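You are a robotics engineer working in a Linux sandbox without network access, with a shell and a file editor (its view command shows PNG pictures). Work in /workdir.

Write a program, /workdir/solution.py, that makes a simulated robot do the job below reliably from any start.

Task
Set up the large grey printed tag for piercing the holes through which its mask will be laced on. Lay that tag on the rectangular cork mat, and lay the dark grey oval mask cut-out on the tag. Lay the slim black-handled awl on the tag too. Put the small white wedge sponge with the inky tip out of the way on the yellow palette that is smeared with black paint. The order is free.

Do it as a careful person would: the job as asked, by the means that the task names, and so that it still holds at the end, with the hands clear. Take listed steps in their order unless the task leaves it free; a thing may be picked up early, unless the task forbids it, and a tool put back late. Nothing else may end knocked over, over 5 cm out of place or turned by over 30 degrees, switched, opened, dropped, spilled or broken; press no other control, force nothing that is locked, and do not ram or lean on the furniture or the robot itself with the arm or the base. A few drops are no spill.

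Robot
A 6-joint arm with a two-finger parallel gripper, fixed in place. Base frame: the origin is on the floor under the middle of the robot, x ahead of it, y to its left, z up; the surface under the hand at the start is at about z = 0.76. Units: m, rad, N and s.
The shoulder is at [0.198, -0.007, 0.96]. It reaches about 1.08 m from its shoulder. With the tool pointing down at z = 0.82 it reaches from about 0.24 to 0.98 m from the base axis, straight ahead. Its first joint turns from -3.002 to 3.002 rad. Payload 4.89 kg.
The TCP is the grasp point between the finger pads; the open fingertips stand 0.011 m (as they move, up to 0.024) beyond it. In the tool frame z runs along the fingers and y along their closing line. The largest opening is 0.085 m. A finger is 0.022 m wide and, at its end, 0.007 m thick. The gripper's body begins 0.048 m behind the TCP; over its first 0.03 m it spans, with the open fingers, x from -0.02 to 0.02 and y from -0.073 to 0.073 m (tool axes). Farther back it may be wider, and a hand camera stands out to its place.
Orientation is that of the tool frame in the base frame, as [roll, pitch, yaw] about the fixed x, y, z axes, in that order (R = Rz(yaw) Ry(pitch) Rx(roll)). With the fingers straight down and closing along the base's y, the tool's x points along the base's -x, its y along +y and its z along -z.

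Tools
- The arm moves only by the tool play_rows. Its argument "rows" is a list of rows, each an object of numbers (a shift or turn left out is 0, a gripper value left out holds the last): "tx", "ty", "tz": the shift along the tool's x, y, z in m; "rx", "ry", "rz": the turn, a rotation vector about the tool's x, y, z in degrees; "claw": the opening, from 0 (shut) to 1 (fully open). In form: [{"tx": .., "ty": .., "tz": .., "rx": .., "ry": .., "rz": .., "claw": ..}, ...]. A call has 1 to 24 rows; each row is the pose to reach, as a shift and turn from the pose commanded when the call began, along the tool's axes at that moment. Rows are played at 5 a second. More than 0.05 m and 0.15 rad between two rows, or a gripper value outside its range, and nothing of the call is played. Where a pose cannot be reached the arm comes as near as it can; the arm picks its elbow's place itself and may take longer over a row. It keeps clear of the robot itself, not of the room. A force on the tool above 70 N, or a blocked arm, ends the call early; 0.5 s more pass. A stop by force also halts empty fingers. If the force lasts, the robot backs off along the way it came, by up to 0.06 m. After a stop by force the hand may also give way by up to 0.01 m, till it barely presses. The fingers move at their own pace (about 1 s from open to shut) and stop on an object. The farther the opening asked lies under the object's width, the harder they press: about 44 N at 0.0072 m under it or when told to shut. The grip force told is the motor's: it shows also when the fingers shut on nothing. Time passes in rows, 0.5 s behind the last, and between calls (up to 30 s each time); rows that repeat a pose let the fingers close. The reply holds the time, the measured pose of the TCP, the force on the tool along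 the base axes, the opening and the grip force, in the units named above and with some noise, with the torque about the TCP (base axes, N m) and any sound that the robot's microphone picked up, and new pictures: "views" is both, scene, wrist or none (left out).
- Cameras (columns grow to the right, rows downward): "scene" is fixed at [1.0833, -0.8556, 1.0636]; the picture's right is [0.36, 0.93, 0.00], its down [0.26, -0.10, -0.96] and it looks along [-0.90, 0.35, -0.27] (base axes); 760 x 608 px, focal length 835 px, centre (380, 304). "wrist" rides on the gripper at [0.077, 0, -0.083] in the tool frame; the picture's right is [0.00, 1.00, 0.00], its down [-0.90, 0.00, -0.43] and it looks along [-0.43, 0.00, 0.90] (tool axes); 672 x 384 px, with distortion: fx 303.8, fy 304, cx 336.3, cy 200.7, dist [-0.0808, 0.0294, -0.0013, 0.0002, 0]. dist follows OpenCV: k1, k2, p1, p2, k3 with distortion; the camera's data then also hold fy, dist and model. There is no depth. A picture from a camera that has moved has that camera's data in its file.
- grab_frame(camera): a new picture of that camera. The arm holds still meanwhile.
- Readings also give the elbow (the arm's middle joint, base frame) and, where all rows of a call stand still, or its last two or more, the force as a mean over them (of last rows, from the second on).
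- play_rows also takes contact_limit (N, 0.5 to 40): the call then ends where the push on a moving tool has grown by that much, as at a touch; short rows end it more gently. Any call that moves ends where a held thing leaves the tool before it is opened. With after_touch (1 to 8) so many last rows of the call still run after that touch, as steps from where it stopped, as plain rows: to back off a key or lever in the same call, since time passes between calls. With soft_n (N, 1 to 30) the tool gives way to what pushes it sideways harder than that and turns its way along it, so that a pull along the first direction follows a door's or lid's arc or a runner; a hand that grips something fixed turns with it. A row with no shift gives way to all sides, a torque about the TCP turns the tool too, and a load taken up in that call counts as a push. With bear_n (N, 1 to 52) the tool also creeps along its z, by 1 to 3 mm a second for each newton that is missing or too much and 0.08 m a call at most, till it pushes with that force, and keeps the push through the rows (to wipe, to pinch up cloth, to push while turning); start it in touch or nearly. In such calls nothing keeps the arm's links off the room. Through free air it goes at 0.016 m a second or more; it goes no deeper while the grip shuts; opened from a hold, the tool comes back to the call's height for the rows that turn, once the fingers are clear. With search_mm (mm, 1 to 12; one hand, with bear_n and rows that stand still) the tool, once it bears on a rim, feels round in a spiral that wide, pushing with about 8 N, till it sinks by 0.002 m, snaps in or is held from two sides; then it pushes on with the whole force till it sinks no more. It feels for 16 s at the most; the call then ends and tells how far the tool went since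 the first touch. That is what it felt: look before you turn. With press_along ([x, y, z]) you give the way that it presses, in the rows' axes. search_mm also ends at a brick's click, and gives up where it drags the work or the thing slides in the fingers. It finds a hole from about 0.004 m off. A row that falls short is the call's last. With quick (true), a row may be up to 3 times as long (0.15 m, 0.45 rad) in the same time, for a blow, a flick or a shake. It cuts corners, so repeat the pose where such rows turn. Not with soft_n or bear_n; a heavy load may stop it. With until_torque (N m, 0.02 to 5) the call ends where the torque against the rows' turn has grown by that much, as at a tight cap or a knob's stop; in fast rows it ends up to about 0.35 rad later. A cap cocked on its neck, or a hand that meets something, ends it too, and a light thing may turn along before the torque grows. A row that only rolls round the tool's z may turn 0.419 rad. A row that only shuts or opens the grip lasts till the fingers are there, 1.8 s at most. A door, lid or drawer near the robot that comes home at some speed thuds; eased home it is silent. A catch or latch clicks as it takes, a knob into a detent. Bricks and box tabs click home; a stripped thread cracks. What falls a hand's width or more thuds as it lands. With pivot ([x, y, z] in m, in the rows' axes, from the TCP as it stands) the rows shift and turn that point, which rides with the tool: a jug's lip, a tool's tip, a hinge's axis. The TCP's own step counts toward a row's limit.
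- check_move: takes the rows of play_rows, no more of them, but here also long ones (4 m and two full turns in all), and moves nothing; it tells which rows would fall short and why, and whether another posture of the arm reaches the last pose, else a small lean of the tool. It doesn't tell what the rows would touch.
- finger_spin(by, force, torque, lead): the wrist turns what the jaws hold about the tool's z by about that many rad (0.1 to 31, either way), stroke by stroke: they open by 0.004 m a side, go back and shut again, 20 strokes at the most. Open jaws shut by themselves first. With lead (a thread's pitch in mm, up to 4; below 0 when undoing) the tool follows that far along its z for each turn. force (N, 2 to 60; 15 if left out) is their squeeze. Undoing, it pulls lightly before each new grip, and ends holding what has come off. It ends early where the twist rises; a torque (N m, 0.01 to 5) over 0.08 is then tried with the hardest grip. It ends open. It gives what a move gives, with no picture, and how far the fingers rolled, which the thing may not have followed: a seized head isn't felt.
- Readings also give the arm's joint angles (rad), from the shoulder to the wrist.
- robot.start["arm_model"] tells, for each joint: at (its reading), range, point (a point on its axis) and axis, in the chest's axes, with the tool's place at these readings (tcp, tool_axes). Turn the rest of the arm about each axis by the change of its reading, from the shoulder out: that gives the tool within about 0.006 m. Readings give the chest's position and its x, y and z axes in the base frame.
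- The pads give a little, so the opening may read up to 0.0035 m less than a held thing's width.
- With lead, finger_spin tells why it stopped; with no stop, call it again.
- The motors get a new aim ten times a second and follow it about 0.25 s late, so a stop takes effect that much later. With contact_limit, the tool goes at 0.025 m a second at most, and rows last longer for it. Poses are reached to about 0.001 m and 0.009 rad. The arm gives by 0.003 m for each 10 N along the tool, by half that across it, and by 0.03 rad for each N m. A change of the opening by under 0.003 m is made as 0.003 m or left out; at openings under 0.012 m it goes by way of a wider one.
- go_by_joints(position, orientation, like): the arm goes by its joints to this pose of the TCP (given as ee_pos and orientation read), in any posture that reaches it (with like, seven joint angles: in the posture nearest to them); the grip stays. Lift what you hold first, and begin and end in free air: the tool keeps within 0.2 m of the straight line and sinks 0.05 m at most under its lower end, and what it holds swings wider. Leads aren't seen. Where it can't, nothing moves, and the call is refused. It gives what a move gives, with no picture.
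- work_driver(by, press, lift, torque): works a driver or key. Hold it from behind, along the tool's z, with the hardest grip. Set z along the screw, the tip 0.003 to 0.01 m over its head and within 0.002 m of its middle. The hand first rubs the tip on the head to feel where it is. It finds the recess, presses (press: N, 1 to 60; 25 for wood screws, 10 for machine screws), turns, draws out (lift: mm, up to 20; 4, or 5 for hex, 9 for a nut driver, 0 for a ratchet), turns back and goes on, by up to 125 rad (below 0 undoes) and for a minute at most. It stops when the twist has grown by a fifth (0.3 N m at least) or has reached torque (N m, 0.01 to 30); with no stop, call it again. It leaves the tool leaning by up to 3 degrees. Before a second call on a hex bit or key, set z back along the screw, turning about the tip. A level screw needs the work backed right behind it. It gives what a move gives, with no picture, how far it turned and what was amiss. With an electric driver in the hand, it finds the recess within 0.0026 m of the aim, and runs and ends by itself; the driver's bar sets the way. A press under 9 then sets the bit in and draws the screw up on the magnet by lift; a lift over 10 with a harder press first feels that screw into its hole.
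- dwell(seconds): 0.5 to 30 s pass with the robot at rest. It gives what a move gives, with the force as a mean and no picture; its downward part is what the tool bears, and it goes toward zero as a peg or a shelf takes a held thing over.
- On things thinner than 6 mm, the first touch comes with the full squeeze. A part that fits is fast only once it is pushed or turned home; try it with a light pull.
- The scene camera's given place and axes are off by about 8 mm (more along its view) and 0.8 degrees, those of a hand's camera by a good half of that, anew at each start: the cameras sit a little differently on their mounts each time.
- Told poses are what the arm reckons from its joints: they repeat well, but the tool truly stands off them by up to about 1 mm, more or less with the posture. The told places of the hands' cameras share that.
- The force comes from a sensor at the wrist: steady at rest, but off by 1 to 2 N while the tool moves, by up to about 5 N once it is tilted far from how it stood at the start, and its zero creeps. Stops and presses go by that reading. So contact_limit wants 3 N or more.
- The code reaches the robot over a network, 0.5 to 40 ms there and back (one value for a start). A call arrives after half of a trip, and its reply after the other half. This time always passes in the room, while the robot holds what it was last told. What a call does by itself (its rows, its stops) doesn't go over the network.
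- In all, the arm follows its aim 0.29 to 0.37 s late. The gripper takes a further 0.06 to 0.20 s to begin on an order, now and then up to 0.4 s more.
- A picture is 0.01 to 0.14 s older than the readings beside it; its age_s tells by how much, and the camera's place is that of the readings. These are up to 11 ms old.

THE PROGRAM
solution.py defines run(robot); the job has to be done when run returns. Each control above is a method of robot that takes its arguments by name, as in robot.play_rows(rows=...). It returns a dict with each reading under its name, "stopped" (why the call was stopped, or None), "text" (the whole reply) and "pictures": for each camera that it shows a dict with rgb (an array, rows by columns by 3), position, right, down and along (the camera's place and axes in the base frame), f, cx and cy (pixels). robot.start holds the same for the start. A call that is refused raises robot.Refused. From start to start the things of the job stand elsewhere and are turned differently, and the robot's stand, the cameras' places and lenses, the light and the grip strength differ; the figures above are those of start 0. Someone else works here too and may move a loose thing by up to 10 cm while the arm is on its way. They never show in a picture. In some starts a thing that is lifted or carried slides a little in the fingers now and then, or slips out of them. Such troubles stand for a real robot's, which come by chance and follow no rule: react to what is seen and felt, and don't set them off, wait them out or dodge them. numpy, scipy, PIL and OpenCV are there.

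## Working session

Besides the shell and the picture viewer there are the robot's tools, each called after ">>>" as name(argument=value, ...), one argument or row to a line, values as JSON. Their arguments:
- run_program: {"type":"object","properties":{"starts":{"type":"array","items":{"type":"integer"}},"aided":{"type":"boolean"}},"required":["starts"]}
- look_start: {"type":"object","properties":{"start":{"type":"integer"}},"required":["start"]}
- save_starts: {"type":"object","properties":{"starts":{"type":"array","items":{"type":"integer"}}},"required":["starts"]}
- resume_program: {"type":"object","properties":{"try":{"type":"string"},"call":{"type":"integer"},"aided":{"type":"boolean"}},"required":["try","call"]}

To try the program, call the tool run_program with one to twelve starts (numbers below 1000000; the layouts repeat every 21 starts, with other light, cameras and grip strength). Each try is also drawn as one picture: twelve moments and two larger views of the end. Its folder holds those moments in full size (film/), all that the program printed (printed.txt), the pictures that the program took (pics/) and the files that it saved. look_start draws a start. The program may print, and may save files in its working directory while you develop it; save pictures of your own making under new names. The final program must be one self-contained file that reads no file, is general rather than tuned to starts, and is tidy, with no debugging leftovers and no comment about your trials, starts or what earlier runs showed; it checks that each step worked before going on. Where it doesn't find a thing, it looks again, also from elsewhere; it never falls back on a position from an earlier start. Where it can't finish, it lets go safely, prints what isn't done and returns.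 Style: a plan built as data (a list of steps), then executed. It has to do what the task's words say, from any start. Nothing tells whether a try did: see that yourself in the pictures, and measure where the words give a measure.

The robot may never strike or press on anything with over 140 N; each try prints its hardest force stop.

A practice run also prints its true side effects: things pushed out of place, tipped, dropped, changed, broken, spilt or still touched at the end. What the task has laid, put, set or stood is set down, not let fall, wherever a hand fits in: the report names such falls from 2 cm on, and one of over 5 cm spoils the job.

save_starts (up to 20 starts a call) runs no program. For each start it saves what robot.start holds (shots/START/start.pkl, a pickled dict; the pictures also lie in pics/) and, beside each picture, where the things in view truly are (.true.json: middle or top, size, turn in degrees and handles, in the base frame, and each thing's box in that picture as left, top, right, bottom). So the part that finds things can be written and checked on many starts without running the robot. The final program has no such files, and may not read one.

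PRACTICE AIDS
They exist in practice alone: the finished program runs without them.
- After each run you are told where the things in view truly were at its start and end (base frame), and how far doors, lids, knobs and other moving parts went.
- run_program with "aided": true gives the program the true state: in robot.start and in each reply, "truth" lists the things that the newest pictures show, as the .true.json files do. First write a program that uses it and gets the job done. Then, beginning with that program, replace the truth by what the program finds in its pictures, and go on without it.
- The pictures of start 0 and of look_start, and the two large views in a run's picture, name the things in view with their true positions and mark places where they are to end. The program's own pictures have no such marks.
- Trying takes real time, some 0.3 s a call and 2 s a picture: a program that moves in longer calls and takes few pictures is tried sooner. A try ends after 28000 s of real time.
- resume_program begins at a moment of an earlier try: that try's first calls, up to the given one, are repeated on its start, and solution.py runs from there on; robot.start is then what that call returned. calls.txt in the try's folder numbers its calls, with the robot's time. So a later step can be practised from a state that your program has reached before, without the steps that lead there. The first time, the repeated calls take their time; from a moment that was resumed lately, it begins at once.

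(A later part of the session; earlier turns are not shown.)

```bash
cd /workdir; cat build.sh; wc -l dev/p*.py; cat dev/p7.py
```

```text
#!/bin/bash
cd /workdir
if [ "$1" = final ]; then cat dev/p[0-7].py | grep -v '#DEV' > solution.py; else
 cat dev/p[0-7].py dev/tail.py > solution.py
 if [ -n "$1" ]; then (echo "SEED=0"; cat dev/hooks.py; echo "$1") >> solution.py; fi
fi
python3 -m py_compile solution.py && wc -l solution.py; rm -rf __pycache__
   63 dev/p0.py
  206 dev/p1.py
  238 dev/p2.py
  190 dev/p3.py
  132 dev/p4.py
  196 dev/p5.py
  256 dev/p6.py
  320 dev/p7.py
 1601 total

# ---------------------------------------------------------------- handling

PUSH_FORCE, DRAG_FORCE = 3.5, 6.0


@dataclass
class Step:
    thing: Thing
    onto: Thing
    goals: object        # yields (cost, place) for the thing
    core: float          # share of the thing's outline that has to lie over the support

    def __str__(self):
        return f"lay the {self.thing.name} on the {self.onto.name}"


class Worker(Scout):
    """Takes things up and lays them down."""

    def holds(self):
        reading = self.arm.reading
        if self.grip.thing is SPONGE:
            return reading["finger_force"] > 0.5
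        return reading["opening"] > (0.008 if self.grip.thing is AWL else 0.00025)

    def plan_transfer(self, place, grips, goals, *ignored, least=-0.003):
        """A grip and a goal such that the hand fits in at both ends, with at least this much room."""
        goals, options = sorted(goals, key=lambda goal: goal[0])[:120], []
        for grip in grips:
            taking, laying = [placed(pose, place) for pose in grip.taking()] if place else [], grip.laying()
            if not taking or self.choose([(0, taking, True)], grip.thing, *ignored, least=least):
                options += [(grip.cost + cost, functools.partial(both_ends, taking, laying, goal), (grip, goal))
                            for cost, goal in goals]
        return self.choose(options, grips[0].thing, *ignored, least=least) if grips else None

    def take(self, place, grip):
        arm = self.arm
        over, near, there = (placed(pose, place) for pose in grip.taking())
        self.travel(over)
        self.confirm(place.thing)
        if isinstance(grip, Pinch):
            arm.move(near, stride=0.02)
            arm.move(there, stride=0.005, contact_limit=6)
            arm.set_opening(grip.shut)
        else:
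            arm.move(near.moved(UP * 0.025), stride=0.02)
            arm.move(near, there, stride=0.005, contact_limit=6)
            arm.move(*(placed(pose, place) for pose in grip.shutting(self.bench.is_raised(place))), stride=0.006)
        self.grip = grip
        arm.move(arm.aim.moved(UP * 0.028), stride=0.01)
        dev('took', place.thing.name, arm.reading['opening'], arm.reading['finger_force'])  #DEV
        if not self.holds():
            raise Trouble(f"the {place.thing.name} is not in the fingers")

    def lay(self, goal, support=None):
        arm, grip = self.arm, self.grip
        aim = goal if isinstance(grip, Pinch) else grip.aimed(goal)
        there = placed(grip.carrying, aim)
        self.travel(there.moved(UP * 0.025))
        dev('over', goal.thing.name, arm.reading['opening'], arm.reading['finger_force'])  #DEV
        if not self.holds():
            raise Trouble(f"the {goal.thing.name} is no longer in the fingers")
        if support:
            self.confirm(support)
        if isinstance(grip, Pinch):
            arm.move(there.moved(UP * 0.009), stride=0.015)
            arm.play([there], stride=0.002, contact_limit=3.5)
        else:
            self.touch_down(there)
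        dev('touch dz %.4f' % (arm.pose.at[2] - there.at[2]), arm.reading['contact_force'])  #DEV
        self.bench.places[goal.thing], self.grip, self.fresh = goal, None, []
        if isinstance(grip, Pinch):
            arm.set_opening(grip.release)
            arm.move(arm.aim.moved(UP * 0.02), stride=0.005)
        else:
            arm.set_opening(grip.WIDE)
            arm.move(*(placed(pose, aim) for pose in grip.letting_down()), stride=0.004, swing=0.06)
        arm.move(placed(grip.laying()[0 if isinstance(grip, Pinch) else -1], aim), stride=0.025)

    def move_thick(self, thing, goals, support=None):
        place = self.locate(thing)
        plan = self.plan_transfer(place, list(pinches(thing)), goals)
        if plan is None:
            raise Trouble(f"the hand does not fit in at the {thing.name} or where it is to go")
        dev('plan', thing.name, self.why, 'grip cost %.4f' % plan[0].cost)  #DEV
        self.take(place, plan[0])
        self.lay(plan[1], support)

    def free_bites(self, place, margin):
        """The bites at which the lower finger passes the table by this margin."""
        return [bite for bite in bites(place.thing)
                if all(self.bench.over_table(balls_at(placed(pose, place))) > margin for pose in bite.taking()[1:])]

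    def pushing(self, stretch):
        """The poses and the force that slide a card: from behind its rim, or by a drag on its face, on a bare track."""
        bench, place = self.bench, stretch[0]
        direction = bearing(place.own(stretch[-1].at))
        ahead, left, opening = heading(direction), heading(direction + np.pi / 2), 0.3 * max(place.thing.width, 0.06)
        rear, tips = (place.thing.outline @ ahead[:2]).min(), np.outer([-1, 0, 1], left) * (opening / 2 + 0.007)
        styles = []
        for share, aside in itertools.product((0.4, 0, 0.7, -0.4, -0.7), (0, 0.02, -0.02, 0.05, -0.05)):
            point = ahead * rear * share + left * aside
            if place.depth(place.world(point + tips)).min() > 0.001:
                styles.append((0.01 + 0.004 * abs(share - 0.4) + 0.1 * abs(aside), [point] * 4, DRAG_FORCE))
        square = abs(np.sin(direction * (2 if place.thing is TAG else 1))) + abs(stretch[-1].yaw - place.yaw) < 0.001
        behind = place.world(np.vstack([ahead * (rear - back) + tips for back in (0.01, 0.03)]))
        if square and place.at[2] < bench.table + 0.004 and not bench.taken(behind, place.thing).any():
            styles.append((0, np.outer(rear - np.linspace(0.017, 0.011, 4), ahead), PUSH_FORCE))
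        options = []
        for cost, points, force in styles:
            track = np.vstack([there.world(point + tips) for there, point in zip(stretch, points)])
            cost += 0.05 * bench.read(bench.litter, track).mean()
            for flip, tilt in itertools.product((0, np.pi), (0, 12, -12, 24, -24)) if bench.inset(track).min() > 0 else []:
                axes = leaning(direction + flip, 0, tilt)
                way = [placed(standing(point, axes, [opening], 0), there) for there, point in zip(stretch, points)]
                options.append((cost + 0.0004 * abs(tilt) + 0.0001 * flip, [way[0].moved(UP * 0.06)] + way, (way, force)))
        return self.choose(options, AWL, place.thing)

    def stroke(self, thing, way, force):
        """Move the fingertips along the table with a steady force on it, so that they neither ride up nor slip."""
        arm = self.arm
        self.travel(way[0].moved(UP * 0.06))
        unloaded = arm.reading["contact_force"][2]
        self.confirm(thing)
        self.touch_down(way[0])
        for last, pose in zip(way, way[1:]):
            missing = force - (arm.reading["contact_force"][2] - unloaded)
            dev('   push F %.1f z %.4f' % (force - missing, arm.pose.at[2]))  #DEV
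            pressed = arm.aim.moved(-UP * np.clip(0.0003 * missing, -0.001, 0.00035 * force))
            with contextlib.suppress(Slip):
                arm.move(pressed, pose.moved(UP * (pressed.at[2] - pose.at[2])), stride=0.005, swing=0.04, contact_limit=force + 14)
            card, twist = self.bench.places[thing], turn_between(last.axes, pose.axes) @ last.axes[2]
            self.bench.places[thing] = Place(thing, card.at + pose.at - last.at, card.yaw + twist)
        lifted = arm.aim.moved(UP * 0.006 + 0.001 * heading(bearing(way[0].at - way[-1].at)))
        with contextlib.suppress(Slip):
            arm.move(lifted)
        arm.move(lifted.moved(UP * 0.06))

    def plan_slide(self, place, goals):
        """The cheapest slide to where the card can be taken: its first stroke, and the points that it needs clear."""
        bench, hazards = self.bench, self.bench.hazards(place)
        best, least_cost = None, np.inf
        for effort, end, margin in sorted(bench.brinks(place), key=lambda brink: brink[0]):
            if effort >= least_cost:
                break
            slides = []
            for bow in (0, 0.04, -0.04, 0.08, -0.08):
                stretches = slide(place, end, bow)
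                way = sum(stretches, [])
                if bench.inset([there.at for there in way]).min() > min(bench.inset([place.at, end.at])) - 0.002:
                    swept = bench.grid.stencil(*(np.vstack([a.outline, b.outline]) for a, b in zip(way, way[1:])))
                    slides.append((effort + 25 * abs(bow) + hazards[swept].sum(), stretches, swept))
            slides = sorted((option for option in slides if option[0] < least_cost), key=lambda option: option[0])
            grips = self.free_bites(end, margin) if slides else []
            roomy = self.plan_transfer(end, grips, goals, AWL, least=0.006)
            plan = roomy or self.plan_transfer(end, grips, goals, AWL)
            for cost, stretches, swept in slides if plan else []:
                cost += 0 if roomy else 0.5
                if cost < least_cost and all(map(self.pushing, stretches)):
                    hand = np.vstack([balls_at(placed(pose, end))[:, :3] for pose in plan[0].taking()])
                    needed = np.vstack([bench.grid.points(swept, 2), hand[hand[:, 2] < bench.table + 0.035]])
                    best, least_cost = (self.pushing(stretches[0]), needed), cost
                    why = 'slide cost %.1f effort %.1f to %s twist %.0f stretches %d F %.1f' % (cost, effort, np.round(end.at[:2], 3), np.degrees(end.yaw - place.yaw), len(stretches), best[0][1])  #DEV
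        if best is None:
            raise Trouble(f"there is no way to slide the {place.thing.name} to the table's edge")
        dev(why)  #DEV
        return best

    def in_the_way(self, points):
        """The awl or the sponge, if it lies on the table among these points."""
        for thing in (AWL, SPONGE):
            place = self.bench.places.get(thing)
            if place and place.at[2] < self.bench.table + 0.004 and place.depth(points).max() > -0.14:
                place = self.locate(thing)
                if place.depth(points).max() > -0.014:
                    return place
        return None

    def move_card(self, thing, goals, support):
        """A card is taken where it overhangs; from the bare table it is first slid to the edge, a stretch at a time."""
        goals = list(goals)
        for _ in range(12):
            place = self.locate(thing)
            plan = self.plan_transfer(place, self.free_bites(place, 0.004), goals)
            if plan:
                dev('plan', thing.name, self.why, 'bite', round(np.degrees(plan[0].yaw + place.yaw)), round(plan[0].aside, 3), plan[0].side, 'lay', round(np.degrees(wrap(plan[0].yaw + plan[1].yaw))))  #DEV
                self.take(place, plan[0])
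                return self.lay(plan[1], support)
            if self.bench.is_raised(place):
                break
            stroke, needed = self.plan_slide(place, goals)
            blocking = self.in_the_way(needed)
            if blocking:
                self.move_thick(blocking.thing, out_of_the_way(self.bench, blocking, needed))
            else:
                self.stroke(thing, *stroke)
        raise Trouble(f"the fingers cannot get under the {thing.name}")

    def straighten(self, card, support):
        """Push the corner of a card that sticks out the most back to the rim of its support."""
        corners = support.own(card.outline)
        beyond = np.abs(corners) - [support.thing.length / 2, support.thing.width / 2]
        options = []
        for corner, axis in zip(*np.nonzero(beyond > 0.3 * beyond.max())):
            outward, sideways = np.eye(2)[[axis, 1 - axis]] * np.sign(corners[corner])
            point = support.world(corners[corner] - sideways * 0.012 + outward * 0.018)
            direction = bearing(support.world(-outward) - support.at)
            for flip, tilt in itertools.product((0, np.pi), (0, 12, -12, 24, -24, 36, -36)):
                first = standing(at_height(point, card.at[2]), leaning(direction + flip, 0, tilt), [0.012], self.bench.table)
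                shift = heading(direction) * min(beyond[corner, axis] + 0.017 - 0.011 / np.cos(np.radians(tilt)), 0.07)
                cost = 0.0003 * abs(tilt) + 0.5 * (beyond.max() - beyond[corner, axis])
                way = [first.moved(shift * part) for part in (0, 0.5, 1)]
                options.append((cost, [first.moved(UP * 0.06)] + way, (way, 2.5)))
        stroke = self.choose(options, card.thing)
        if stroke is None:
            raise Trouble(f"the hand cannot get at the {card.thing.name}'s rim")
        self.stroke(card.thing, *stroke)

    def overhang(self, step):
        """How far the thing's core sticks out over its support, as the pictures show it now."""
        support, place = self.locate(step.onto), self.locate(step.thing)
        return -support.depth(place.world(step.thing.outline * step.core)).min()

    def advance(self, step):
        """One try at a step."""
        if self.grip and self.grip.thing is not step.thing:
            return self.let_go()
        support = self.locate(step.onto)
        if self.grip:
            plan = self.plan_transfer(None, [self.grip], step.goals(self))
            return self.lay(plan[1], step.onto) if plan else self.let_go()
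        if step.thing is TAG and support.depth(self.locate(TAG).filled()).max() > 0.02:
            return self.straighten(self.bench.places[TAG], support)
        (self.move_card if step.thing in (TAG, MASK) else self.move_thick)(step.thing, step.goals(self), step.onto)

    def prepare(self):
        """Explore the table; returns what stands against that, or None."""
        for _ in range(3):
            try:
                return self.explore()
            except (Trouble, self.robot.Refused) as trouble:
                dev('TROUBLE', str(trouble)[:150])  #DEV
                problem = str(trouble)
                self.back_off()
        return problem

    def perform(self, step):
        """Work at a step until the pictures show it done; returns what stands against that, or None."""
        problem = None
        for attempt in range(10):
            try:
                places = self.bench.places
                near = all(thing in places for thing in (step.thing, step.onto)) and \
                    places[step.onto].depth(places[step.thing].at)[0] > -0.02
                if near and not self.grip:
                    overhang = self.overhang(step)
                    dev('overhang', step.thing.name, round(overhang, 4))  #DEV
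                    if overhang < 0.003 + 0.001 * attempt:
                        return None
                    problem = f"it sticks out by {overhang:.3f} m"
                if attempt < 9:
                    self.advance(step)
            except (Trouble, self.robot.Refused) as trouble:
                dev('TROUBLE', str(trouble)[:150])  #DEV
                problem = str(trouble)
                self.back_off()
        self.let_go()
        return problem or "it is not on there"

    def back_off(self):
        """After trouble: find out whether the load is still there, and rise clear."""
        arm, self.fresh = self.arm, []
        arm.settle()
        if self.grip and not self.holds():
            thing, self.grip = self.grip.thing, None
            below = arm.aim.at + arm.aim.axes[:, 2] * 0.03
            self.bench.places[thing] = Place(thing, at_height(below, self.bench.level(thing, below)), 0)
        if not self.grip:
            arm.play([arm.aim.opened(max(arm.aim.opening, 0.02))] * 2)
        floor = min(arm.aim.at[2] + (0.02 if self.grip else 0.06), self.centre[2] + 0.14)
        arm.play([arm.raised(arm.aim, floor)[0]], stride=0.01)

    def let_go(self):
        """Set a load down on whatever is under it."""
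        arm = self.arm
        if self.grip:
            arm.play([arm.aim.moved(-UP * 0.2)], stride=0.004, contact_limit=3.5)
            arm.play([arm.aim.opened(0.036)] * 3)
            self.back_off()


def both_ends(taking, laying, goal):
    return [placed(pose, goal) for pose in laying] + taking


# -------------------------------------------------------------------- plan

PLAN = [
    Step(SPONGE, PALETTE, on_paint, 0.5),
    Step(TAG, MAT, square_on_mat, 1.0),
    Step(MASK, TAG, on_far_half, 0.6),
    Step(AWL, TAG, beside_mask, 0.6),
]


def run(robot):
    worker = Worker(robot)
    problem = worker.prepare()
    if problem:
        print(f"Nothing is done ({problem}).")
        return
    problems = {}
    for step in PLAN + PLAN:
        dev('== %s  t=%s' % (step, worker.arm.reading['time_s']))  #DEV
        if not problems.get(step.thing):
            problems[step.thing] = "its support is not in place" if problems.get(step.onto) else worker.perform(step)
    for step in PLAN:
        if problems[step.thing]:
            print(f"Not done: {step} ({problems[step.thing]}).")
```

```bash
cd /workdir; cat dev/p6.py dev/p5.py
```

```text
# ------------------------------------------------------ moving and looking

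WANTED_ROOM = 0.014


def look_pose(point, height, yaw, opening, slant=np.zeros(3)):
    """The camera over the point, which then shows in the part of the picture that the fingers leave free."""
    axes = turn(slant) @ leaning(yaw, 0, 13)
    return Pose(point + turn(slant) @ UP * height - axes @ CAMERA_AT, axes, opening)


class Scout:
    """Travels over the table without touching anything, and keeps track of the things on it."""

    def __init__(self, robot):
        self.robot, self.arm = robot, Arm(robot)
        self.mount = np.zeros(6)
        self.bench = None
        self.grip = None
        self.fresh = []
        self.seen_in = {}
        self.doubted = {}
        scene = robot.start["pictures"]["scene"]
        ray = np.add(scene["along"], np.multiply(scene["down"], (0.6 * len(scene["rgb"]) - scene["cy"]) / scene["f"]))
        self.centre = scene["position"] + ray * (TABLE_GUESS - scene["position"][2]) / ray[2]

    @property
    def idle_opening(self):
        return self.grip.shut if self.grip else FULL_OPENING

    def route(self, goal, floor, aside):
        """Up to the floor, across, and down; None if that is out of reach.  A load goes with a bow to one side."""
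        chain, start = self.arm.chain, self.arm.aim
        ends, (first, last) = zip(self.arm.raised(start, floor), self.arm.raised(goal, floor))
        line, rotation = ends[1].at - ends[0].at, turn_between(start.axes, goal.axes)
        halfway = turn_between(start.axes @ turn(rotation / 2), chain.forward((first + last) / 2)[1])
        count = int(max(np.abs(last - first).max() / 0.11, (np.linalg.norm(line) + 2 * abs(aside)) / 0.025)) + 1
        way = [ends[0]]
        for part in np.arange(1, count) / count:
            at, axes = chain.forward(first + (last - first) * part)[:2]
            if self.grip:
                at = ends[0].at + line * part + heading(bearing(line) + np.pi / 2) * aside * np.sin(np.pi * part)
                axes = start.axes @ turn(rotation * part) if np.linalg.norm(halfway) < 1.2 else axes
            way.append(Pose(at, axes, start.opening + (goal.opening - start.opening) * part))
        return way + [ends[1], goal] if not self.grip or all(chain.solve(pose) is not None for pose in way[2::3]) else None

    def clearance(self, pose, tops):
        if not self.grip:
            return room(balls_at(pose), tops)
        balls = balls_at(pose, self.grip.load)
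        return min(room(balls, tops), self.bench.over_table(balls))

    def travel(self, goal):
        """An empty hand goes high over everything; a load goes as low as the things around allow."""
        start = self.arm.aim
        floor = min(start.at[2], goal.at[2])
        if not self.grip and gap(start.at, goal.at) > 0.03:
            floor = max(floor, self.centre[2] + 0.14)
        tops = self.bench.obstacles(self.grip and self.grip.thing) if self.bench else np.zeros((0, 3))
        ends = [(pose.at, self.clearance(pose, tops) - 0.003) for pose in (start, goal)]
        choices = itertools.product(np.arange(0, 0.2, 0.02), (0, 0.04, -0.04, 0.08, -0.08, 0.12, -0.12) if self.grip else (0,))
        best, least_lack = None, 0.01
        for lift, aside in sorted(choices, key=lambda choice: choice[0] + 0.3 * abs(choice[1])):
            way = self.route(goal, floor + lift, aside)
            if way:
                lack = max(min([0.018] + [spare + 0.15 * gap(pose.at, at) for at, spare in ends]) - self.clearance(pose, tops)
                           for pose in way)
                if lack < least_lack:
                    best, least_lack = way, lack
                if lack <= 0:
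                    break
        if best is None:
            raise Trouble("there is no free way for the hand")
        dev('travel', np.round(goal.at, 3), 'lift %.2f aside %.2f room %.3f' % (lift, aside, min(self.clearance(p, tops) for p in best))) if self.grip else 0  #DEV
        self.arm.move(*best, stride=0.03 if self.grip else 0.045)
        self.arm.settle()

    def choose(self, options, *ignored, least=-0.003):
        """Of (cost, poses, result), the result with the best balance of cost and room that is in reach."""
        chain, tops = self.arm.chain, self.bench.obstacles(*ignored)
        best, best_value = None, -np.inf
        for cost, poses, result in sorted(options, key=lambda option: option[0]):
            if WANTED_ROOM - cost <= best_value:
                break
            poses = poses() if callable(poses) else poses
            spare = min([WANTED_ROOM] + [room(balls_at(pose), tops) for pose in poses])
            stops = sum(any(pose.is_near(stop, 0.05, 0.15) for pose in poses) for stop in self.arm.blocked)
            cost += 0.01 * stops
            if spare < least or stops > 2 or spare - cost <= best_value:
                continue
            angles = list(itertools.takewhile(lambda q: q is not None, (chain.solve(pose, JOINT_SPARE) for pose in poses)))
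            if len(angles) == len(poses):
                wrists = np.vstack([chain.wrist_balls(q) for q in angles])
                cost += 0.008 * (np.ptp(angles, axis=0)[5] > np.pi)
                if spare - cost > best_value and min(room(wrists, tops), self.bench.over_table(wrists)) > 0:
                    best, best_value = result, spare - cost
                    self.why = 'room %.4f cost %.4f' % (spare, cost)  #DEV
        return best

    def picture(self):
        view = View(self.robot.grab_frame(camera="wrist")["pictures"]["wrist"], self.mount, self.arm.pose.opening)
        devshot(self, view)  #DEV
        return view

    def arc(self, farther, facing):
        """Six camera poses on an arc around the robot, about the part of the table that the scene camera is trained on."""
        chain, poses = self.arm.chain, []
        distance, middle = gap(self.centre, chain.base), bearing(self.centre - chain.base)
        for angle in middle + np.radians(np.arange(-35, 36, 2)):
            points = (chain.base + heading(angle) * (distance + farther - nearer) + UP * self.centre[2]
                      for nearer in np.arange(0, 0.2, 0.02))
            choices = (look_pose(point, 0.36, angle + facing, self.idle_opening) for point in points)
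            poses += itertools.islice(filter(chain.reaches, choices), 1)
        return [poses[round(index)] for index in np.linspace(0, len(poses) - 1, 6)] if poses else []

    def survey(self):
        """Pictures of the table from three arcs."""
        views = []
        for farther, facing in ((-0.16, 1.5 * np.pi), (0.03, np.pi), (0.2, 0.5 * np.pi)):
            poses = self.arc(farther, facing)
            if poses and gap(poses[-1].at, self.arm.aim.at) < gap(poses[0].at, self.arm.aim.at):
                poses.reverse()
            for pose in poses:
                self.travel(pose)
                views.append(self.picture())
        return views

    def touch_down(self, pose, deeper=0.012):
        """Lower the hand to just over the pose, then on until it meets something."""
        self.arm.move(pose.moved(UP * 0.009), stride=0.015)
        stopped = self.arm.play([pose.moved(-UP * deeper)], stride=0.002, contact_limit=3.5)
        if not stopped or "changed by" not in stopped:
            raise Trouble(stopped or "nothing was felt where the surface should be")

    def feel_table(self):
        """The table's height, by a light touch on a bare spot; a second spot is tried if the first one surprises."""
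        bench, touched = self.bench, []
        bare = ndimage.distance_transform_edt(~bench.contours & (bench.litter == 0) & (bench.insets > 0.03)) * bench.grid.pitch
        spots = bench.grid.points(bare > 0.02, 10)
        for _ in range(2):
            poses = [standing(spot, downward(bearing(self.arm.chain.base - spot)), [0.03], bench.table + 0.015)
                     for spot in spots if all(gap(spot, other) > 0.1 for other in touched)]
            pose = self.choose((0.05 * gap(pose.at, self.centre), [pose.moved(UP * 0.04), pose], pose) for pose in poses)
            if pose is None:
                break
            self.travel(pose.moved(UP * 0.04))
            self.touch_down(pose, 0.03)
            touched.append(self.arm.pose.at - UP * finger_reach(pose.opening))
            self.arm.move(pose.moved(UP * 0.04))
            if abs(touched[0][2] - bench.table) < 0.002:
                break
        return min((point[2] for point in touched), default=bench.table)

    def chart(self, views):
        """Map the table anew and search it for the things whose places are not known."""
        earlier, self.bench = self.bench, Bench(views, self.centre)
        known = earlier.places
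        for thing in (MAT, PALETTE, TAG, MASK, AWL, SPONGE):
            place = known.get(thing) or self.bench.search(thing, views)
            devplace('survey', place)  #DEV
            if thing in known or place.score >= 0.8 * thing.least_score:
                self.bench.take_out(place)
                self.bench.places[thing] = place
        if known:
            self.bench.strewn |= earlier.strewn
            self.bench.gather()

    def explore(self):
        """Learn the camera's mount, the table and the places of all things."""
        self.arm.leave_mast()
        self.arm.move(self.arm.raised(self.arm.aim, self.centre[2] + 0.24)[0].opened(FULL_OPENING))
        views = self.survey()
        self.mount[:] = calibrate(views, self.centre)
        self.bench = Bench(views, self.centre)
        self.centre = at_height(self.centre, self.feel_table())
        self.mount[:] = calibrate(views, self.centre)
        dev('table %.4f' % self.centre[2], np.round(self.mount, 4))  #DEV
        self.chart(views)

    def look(self, place, apart_from):
        """A picture of a place from above, taken well away from these earlier ones."""
        outward = heading(bearing(place.at - self.arm.chain.base) - np.pi / 2)
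        along = heading(bearing(place.at - self.arm.chain.base))
        slants = [0 * along] + [outward * a for a in (0.2, 0.4)] + [along * a + outward * b for a in (0.3, -0.3) for b in (0, 0.25)]
        height = 0.25 + 0.5 * place.thing.radius
        options = []
        for yaw, slant in itertools.product(np.radians(np.arange(0, 360, 15)), slants):
            pose = look_pose(place.at, height, yaw, self.idle_opening, slant)
            camera = pose.world(CAMERA_AT)
            breadth = np.abs((place.outline - place.at) @ heading(yaw)).max()
            cost = (0.02 * np.linalg.norm(slant) + 0.5 * max(breadth - 0.065, 0)
                    + 0.002 * np.linalg.norm(turn_between(self.arm.aim.axes, pose.axes))
                    + sum(max(0.12 - gap(camera, view.told_at), 0) for view in apart_from))
            options.append((cost, [pose], pose))
        pose = self.choose(options)
        if pose is None:
            raise Trouble(f"the camera cannot get over the {place.thing.name}")
        self.travel(pose)
        self.fresh.append(self.picture())
        return self.fresh[-1]

    def spot(self, expected, views, reach):
        """The best fit near the expected place, at the height that the thing has there."""
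        thing, bench = expected.thing, self.bench
        near, far = (find(thing, views[-1:], expected.at, radius) for radius in (0.012, reach))
        place = near if near.is_like(expected, 0.01) and near.score > 0.8 * far.score else far
        level = bench.level(thing, place.at)
        if thing is MASK and len(views) > 1:
            place = max((views[-1].slid(place, z) for z in np.arange(bench.table, bench.table + 0.08, 0.001)),
                        key=lambda p: likeness(views[-2:], p.outline, Grid(p.at + UP * thing.rise, 0.06, 0.001)) or 0)
            level = place.at[2] if bench.is_raised(place) else bench.level(thing, place.at)
        if abs(level - expected.at[2]) > 0.002:
            place = find(thing, views[-1:], views[-1].slid(place, level).at, 0.02)
        devplace('spot', place)  #DEV
        return views[-1].slid(place, level)

    def follow(self, expected):
        """A thing's place from a picture that shows all of it; looks from up to four sides.  None if it is not there."""
        thing, views, known = expected.thing, [], expected
        for attempt in range(4):
            reusable = [view for view in self.fresh if not views and view.shows(expected)]
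            views.append(reusable[-1] if reusable else self.look(expected, views))
            if thing is MASK and attempt == 0 and self.bench.is_raised(expected):
                views.append(self.look(expected, views))
            place = self.spot(expected, views, 0.13 if attempt < 2 else 0.2)
            unmoved = place.is_like(known, 0.01)
            if place.score >= thing.least_score * (0.7 if unmoved else 1):
                if views[-1].shows(place) and (unmoved or thing is not MASK or len(views) > 1):
                    self.seen_in[thing] = views[-1]
                    return place
                expected = place
        return None

    def locate(self, thing):
        """Where a thing lies now.  Looks where it was, then from other sides, then all over the table."""
        place = self.follow(self.bench.places[thing]) if thing in self.bench.places else None
        if place is None:
            self.bench.places.pop(thing, None)
            self.chart(self.survey())
            place = self.follow(self.bench.places[thing]) if thing in self.bench.places else None
        if place is None:
            raise Trouble(f"the {thing.name} is nowhere to be seen")
        self.bench.places[thing] = place
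        return place

    def confirm(self, thing):
        """A last look before touching: raises Trouble if the thing seems moved, unless that just proved wrong."""
        place, doubted = self.bench.places[thing], self.doubted.pop(thing, None)
        grid = Grid(place.at + UP * thing.rise, thing.radius + 0.02, 0.001)
        alike = likeness([self.seen_in[thing], self.picture()], place.outline, grid, slack=2)
        dev('confirm', thing.name, alike and round(alike, 2))  #DEV
        self.fresh = []
        if alike is not None and alike < 0.3 and not (doubted and doubted.is_like(place, 0.004)):
            self.doubted[thing] = place
            raise Trouble(f"the {thing.name} has been moved")

# ------------------------------------------------------------------- grips

def placed(pose, place):
    """A pose given in a thing's own axes, for the thing at that place."""
    spin = turn(UP * place.yaw)
    return Pose(place.at + spin @ pose.at, spin @ pose.axes, pose.opening)


def leaning(yaw, roll, tilt):
    return downward(yaw) @ turn(np.radians([roll, tilt, 0]))


def standing(point, axes, openings, floor):
    """The pose whose axis runs through the point and whose fingertips come down to the floor at these openings."""
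    lowest = min((axes @ [x, y * (opening / 2 + 0.007), finger_reach(opening)])[2]
                 for x in (-0.011, 0.011) for y in (-1, 1) for opening in openings)
    return Pose(point + axes[:, 2] * (floor - lowest - point[2]) / axes[2, 2], axes, openings[0])


@dataclass
class Pinch:
    """A grip from above across a thick thing; poses are in the thing's own axes."""
    thing: Thing
    pose: Pose
    shut: float
    release: float
    cost: float

    @property
    def carrying(self):
        return self.pose.opened(self.shut)

    def load(self):
        radius = self.thing.thickness / 2
        middle = Place(self.thing, UP * radius, 0).filled() * [1 - radius / self.thing.length, 1 - radius / self.thing.width, 1]
        return np.column_stack([(middle - self.pose.at) @ self.pose.axes, np.full(len(middle), radius)])

    def taking(self):
        return [self.pose.moved(UP * 0.07), self.pose.moved(UP * 0.03), self.pose]

    def laying(self):
        return [self.pose.opened(self.release).moved(UP * rise) for rise in (0.06, 0.03, 0)]


def pinches(thing):
    along, wide, shut, release = {AWL: (0.0, 0.03, 0.0, 0.022), SPONGE: (0.005, 0.042, 0.016, 0.036)}[thing]
    rolls = (0, 4, -4, 8, -8, 12, -12) if thing is AWL else (0, 7, -7, 13, -13, 18, -18)
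    for yaw, roll, tilt in itertools.product((0, np.pi), rolls, (0, 12, -12, 24, -24)):
        pose = standing(np.array([along, 0, 0.007]), leaning(yaw, roll, tilt), (wide, shut or thing.width), 0.0015)
        yield Pinch(thing, pose, shut, release, 0.0003 * abs(roll) + 0.0002 * abs(tilt))


class Bite:
    """A grip by the faces of a card, at a rim that overhangs; poses are in the card's own axes."""
    SCOOP_PITCH, LAY_PITCH, LEAVE_PITCH = np.radians([35, 42, 62])
    WIDE, DEPTH = 0.028, 0.017
    shut = 0.0

    def __init__(self, thing, yaw, aside, side):
        self.thing, self.yaw, self.aside, self.side = thing, yaw, aside, side
        self.ahead, self.left = heading(yaw), heading(yaw + np.pi / 2)
        rim = trace(thing.outline)[0]
        along, across = rim @ self.ahead[:2], rim @ self.left[:2]
        near = along[np.abs(across - aside) < 0.011].min()
        self.rim, self.span = self.ahead * near + self.left * aside, along.max() - near
        self.cost = 0.05 * abs(aside) + 0.01 * abs(np.sin(2 * yaw))

    def under(self, point, pitch, opening, depth):
        """The pose with this point on the lower pad, depth behind its tip."""
        axes = slanted(self.yaw, pitch, self.side)
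        normal = self.ahead * np.sin(pitch) + UP * np.cos(pitch)
        return Pose(point + axes[:, 2] * (depth - finger_reach(opening)) + normal * opening / 2, axes, opening)

    def tipped(self, angle, span=None):
        """Where the rim is when the card is tipped up about a line span ahead of it."""
        return self.rim + (span or self.span) * (self.ahead * (1 - np.cos(angle)) + UP * np.sin(angle))

    @property
    def carrying(self):
        return self.under(self.tipped(self.LAY_PITCH), self.LAY_PITCH, 0, self.DEPTH - 0.001)

    def load(self):
        points = Place(self.thing, -self.rim, 0).filled(0.012)
        ahead = points @ self.ahead + finger_reach(0) - self.DEPTH
        return np.column_stack([self.side * points @ self.left, 0 * ahead, ahead, np.full(len(ahead), 0.002)])

    def taking(self):
        pose = self.under(self.rim, self.SCOOP_PITCH, self.WIDE, self.DEPTH)
        beside = pose.moved(-self.ahead * 0.027)
        return [beside.moved(UP * 0.08), beside, pose]

    def shutting(self, on_post):
        """Shut and tip the card up.  On a narrow post it is tipped as the fingers close, so that the post stays."""
        pitch = self.SCOOP_PITCH
        if on_post:
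            stages = [(4, 0.024), (8, 0.02), (12, 0.016), (16, 0.012), (28, 0), (35, 0)]
            return [self.under(self.tipped(np.radians(angle), 0.68 * self.span), pitch, opening, self.DEPTH)
                    for angle, opening in stages]
        angles = np.linspace(min(self.WIDE / 2 / self.span, pitch), pitch, 4)[1:]
        return [self.taking()[-1].opened(0)] * 3 + [self.under(self.tipped(a), pitch, 0, self.DEPTH) for a in angles]

    def letting_down(self):
        """With the far edge down and the fingers open: lower the rim, then slip the finger out from under it."""
        pitch, depth = self.LAY_PITCH, self.DEPTH - 0.001
        lowest = np.arcsin(min((depth * np.sin(pitch) + 0.007 * np.cos(pitch) + 0.002) / self.span, 0.6))
        way = [self.under(self.tipped(angle), pitch, self.WIDE, depth)
               for angle in np.linspace(max(pitch - self.WIDE / 2 / self.span, lowest), lowest, 8)]
        tip = self.tipped(lowest) + way[0].axes[:, 2] * depth
        way += [self.under(tip, angle, self.WIDE, 0) for angle in np.linspace(pitch, self.LEAVE_PITCH, 7)]
        return way + [way[-1].moved(-self.ahead * 0.025)]

    def laying(self):
        way = self.letting_down()
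        return [self.carrying.moved(UP * 0.03), way[0], way[7], way[-1], way[-1].moved(UP * 0.06)]

    def aimed(self, goal):
        """Where to aim: a card creeps ahead as it is let down, and turns if it is held off its middle."""
        creep = heading(goal.yaw + self.yaw) * 0.04 * self.span
        return Place(self.thing, goal.at - creep, goal.yaw + 2.3 * self.aside)


def bites(thing):
    """A card is taken square to its sides; the oval mask also aslant."""
    for yaw, side in itertools.product(np.radians(np.arange(0, 360, 45 if thing is MASK else 90)), (-1, 1)):
        breadth = np.ptp(thing.outline @ heading(yaw + np.pi / 2)[:2])
        outmost = breadth / 2 - min(0.02, breadth / 6)
        for aside in (0, outmost, -outmost, 0.75 * outmost, -0.75 * outmost):
            yield Bite(thing, yaw, aside, side)


def slide(place, end, bow):
    """A card's places on its way to the end, bowed to one side; in stretches of 13 cm at the most."""
    line, twist = end.at - place.at, end.yaw - place.yaw
    count = int(max(np.linalg.norm(line) + abs(bow), 0.13 * abs(twist)) / 0.13) + 1
    aside = heading(bearing(line) + np.pi / 2) * bow
    way = [Place(place.thing, place.at + line * part + aside * np.sin(np.pi * part), place.yaw + twist * part)
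           for part in np.linspace(0, 1, 3 * count + 1)]
    return [way[first:first + 4] for first in range(0, 3 * count, 3)]


# ------------------------------------------------------------------- goals

def on_paint(worker):
    """Places for the sponge on the palette's paint, clear of what else lies there; each with its cost."""
    palette = worker.bench.places[PALETTE]
    grid = Grid(palette.at + UP * PALETTE.rise, PALETTE.radius, 0.002)
    maps = cues([worker.seen_in[PALETTE]], grid)
    points = grid.points(maps["black"] > 0.5)
    paint = points[palette.depth(points) > 0.004]
    middle = at_height(paint.mean(0) if len(paint) > 50 else palette.at, palette.top)
    for shift, yaw in itertools.product((0, 0.008, -0.008, 0.016, -0.016), np.radians(np.arange(0, 360, 20))):
        yield (0.15 * abs(shift) + 0.008 * abs(np.sin(yaw)),
               Place(SPONGE, middle + heading(palette.yaw) * shift, palette.yaw + yaw))


def square_on_mat(worker):
    mat = worker.bench.places[MAT]
    for along, yaw in itertools.product((0, 0.008, -0.008), (0, np.pi)):
        yield 0.6 * abs(along), Place(TAG, at_height(mat.world([along, 0]), mat.top), mat.yaw + yaw)


def on_far_half(worker):
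    """Places for the mask that leave the near strip of the tag to the awl."""
    tag = worker.bench.places[TAG]
    away = heading(tag.yaw + np.pi / 2)
    away *= np.sign(away @ (tag.at - worker.arm.chain.base))
    for along, yaw in itertools.product((0, 0.025, -0.025), np.radians(np.arange(0, 360, 15))):
        breadth = np.abs(MASK.outline @ [np.sin(yaw), np.cos(yaw)]).max()
        shift = heading(tag.yaw) * along + away * max(TAG.width / 2 - breadth - 0.005, 0)
        yield 0.05 * abs(along) + 0.5 * breadth, Place(MASK, at_height(tag.at + shift, tag.top), tag.yaw + yaw)


def beside_mask(worker):
    """Places for the awl along the tag, between the mask and the tag's rim."""
    tag, mask = worker.bench.places[TAG], worker.bench.places.get(MASK)
    for aside, yaw in itertools.product(np.arange(-0.032, 0.033, 0.002), (0, np.pi)):
        spare = TAG.width / 2 - abs(aside)
        if mask is not None and tag.depth(mask.at)[0] > -0.03:
            across = tag.own(mask.outline)[:, 1]
            spare = min(spare, max(aside - across.max(), across.min() - aside) - 0.003)
        yield 0.02 - spare, Place(AWL, at_height(tag.world([0, aside]), tag.top), tag.yaw + yaw)


def out_of_the_way(bench, place, keep_clear):
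    """Bare places on the table near a thing that has to make way."""
    steps = np.arange(-0.24, 0.241, 0.03)
    others = np.vstack([keep_clear] + [other.filled() for thing, other in bench.places.items() if thing is not place.thing])
    for x, y, yaw in itertools.product(steps, steps, np.radians([0, 35, -35, 70, -70])):
        spot = Place(place.thing, at_height(place.at + [x, y, 0], bench.table), place.yaw + yaw)
        points = spot.filled(0.012)
        if bench.inset(points).min() > 0.025 and bench.read(bench.heights, points).max() < 0.005:
            if room(np.column_stack([points, np.zeros(len(points))]), others + UP) > 0.035:
                yield 0.04 * np.hypot(x, y) + 0.002 * abs(yaw) + 0.04 * bench.read(bench.litter, points).mean(), spot
```

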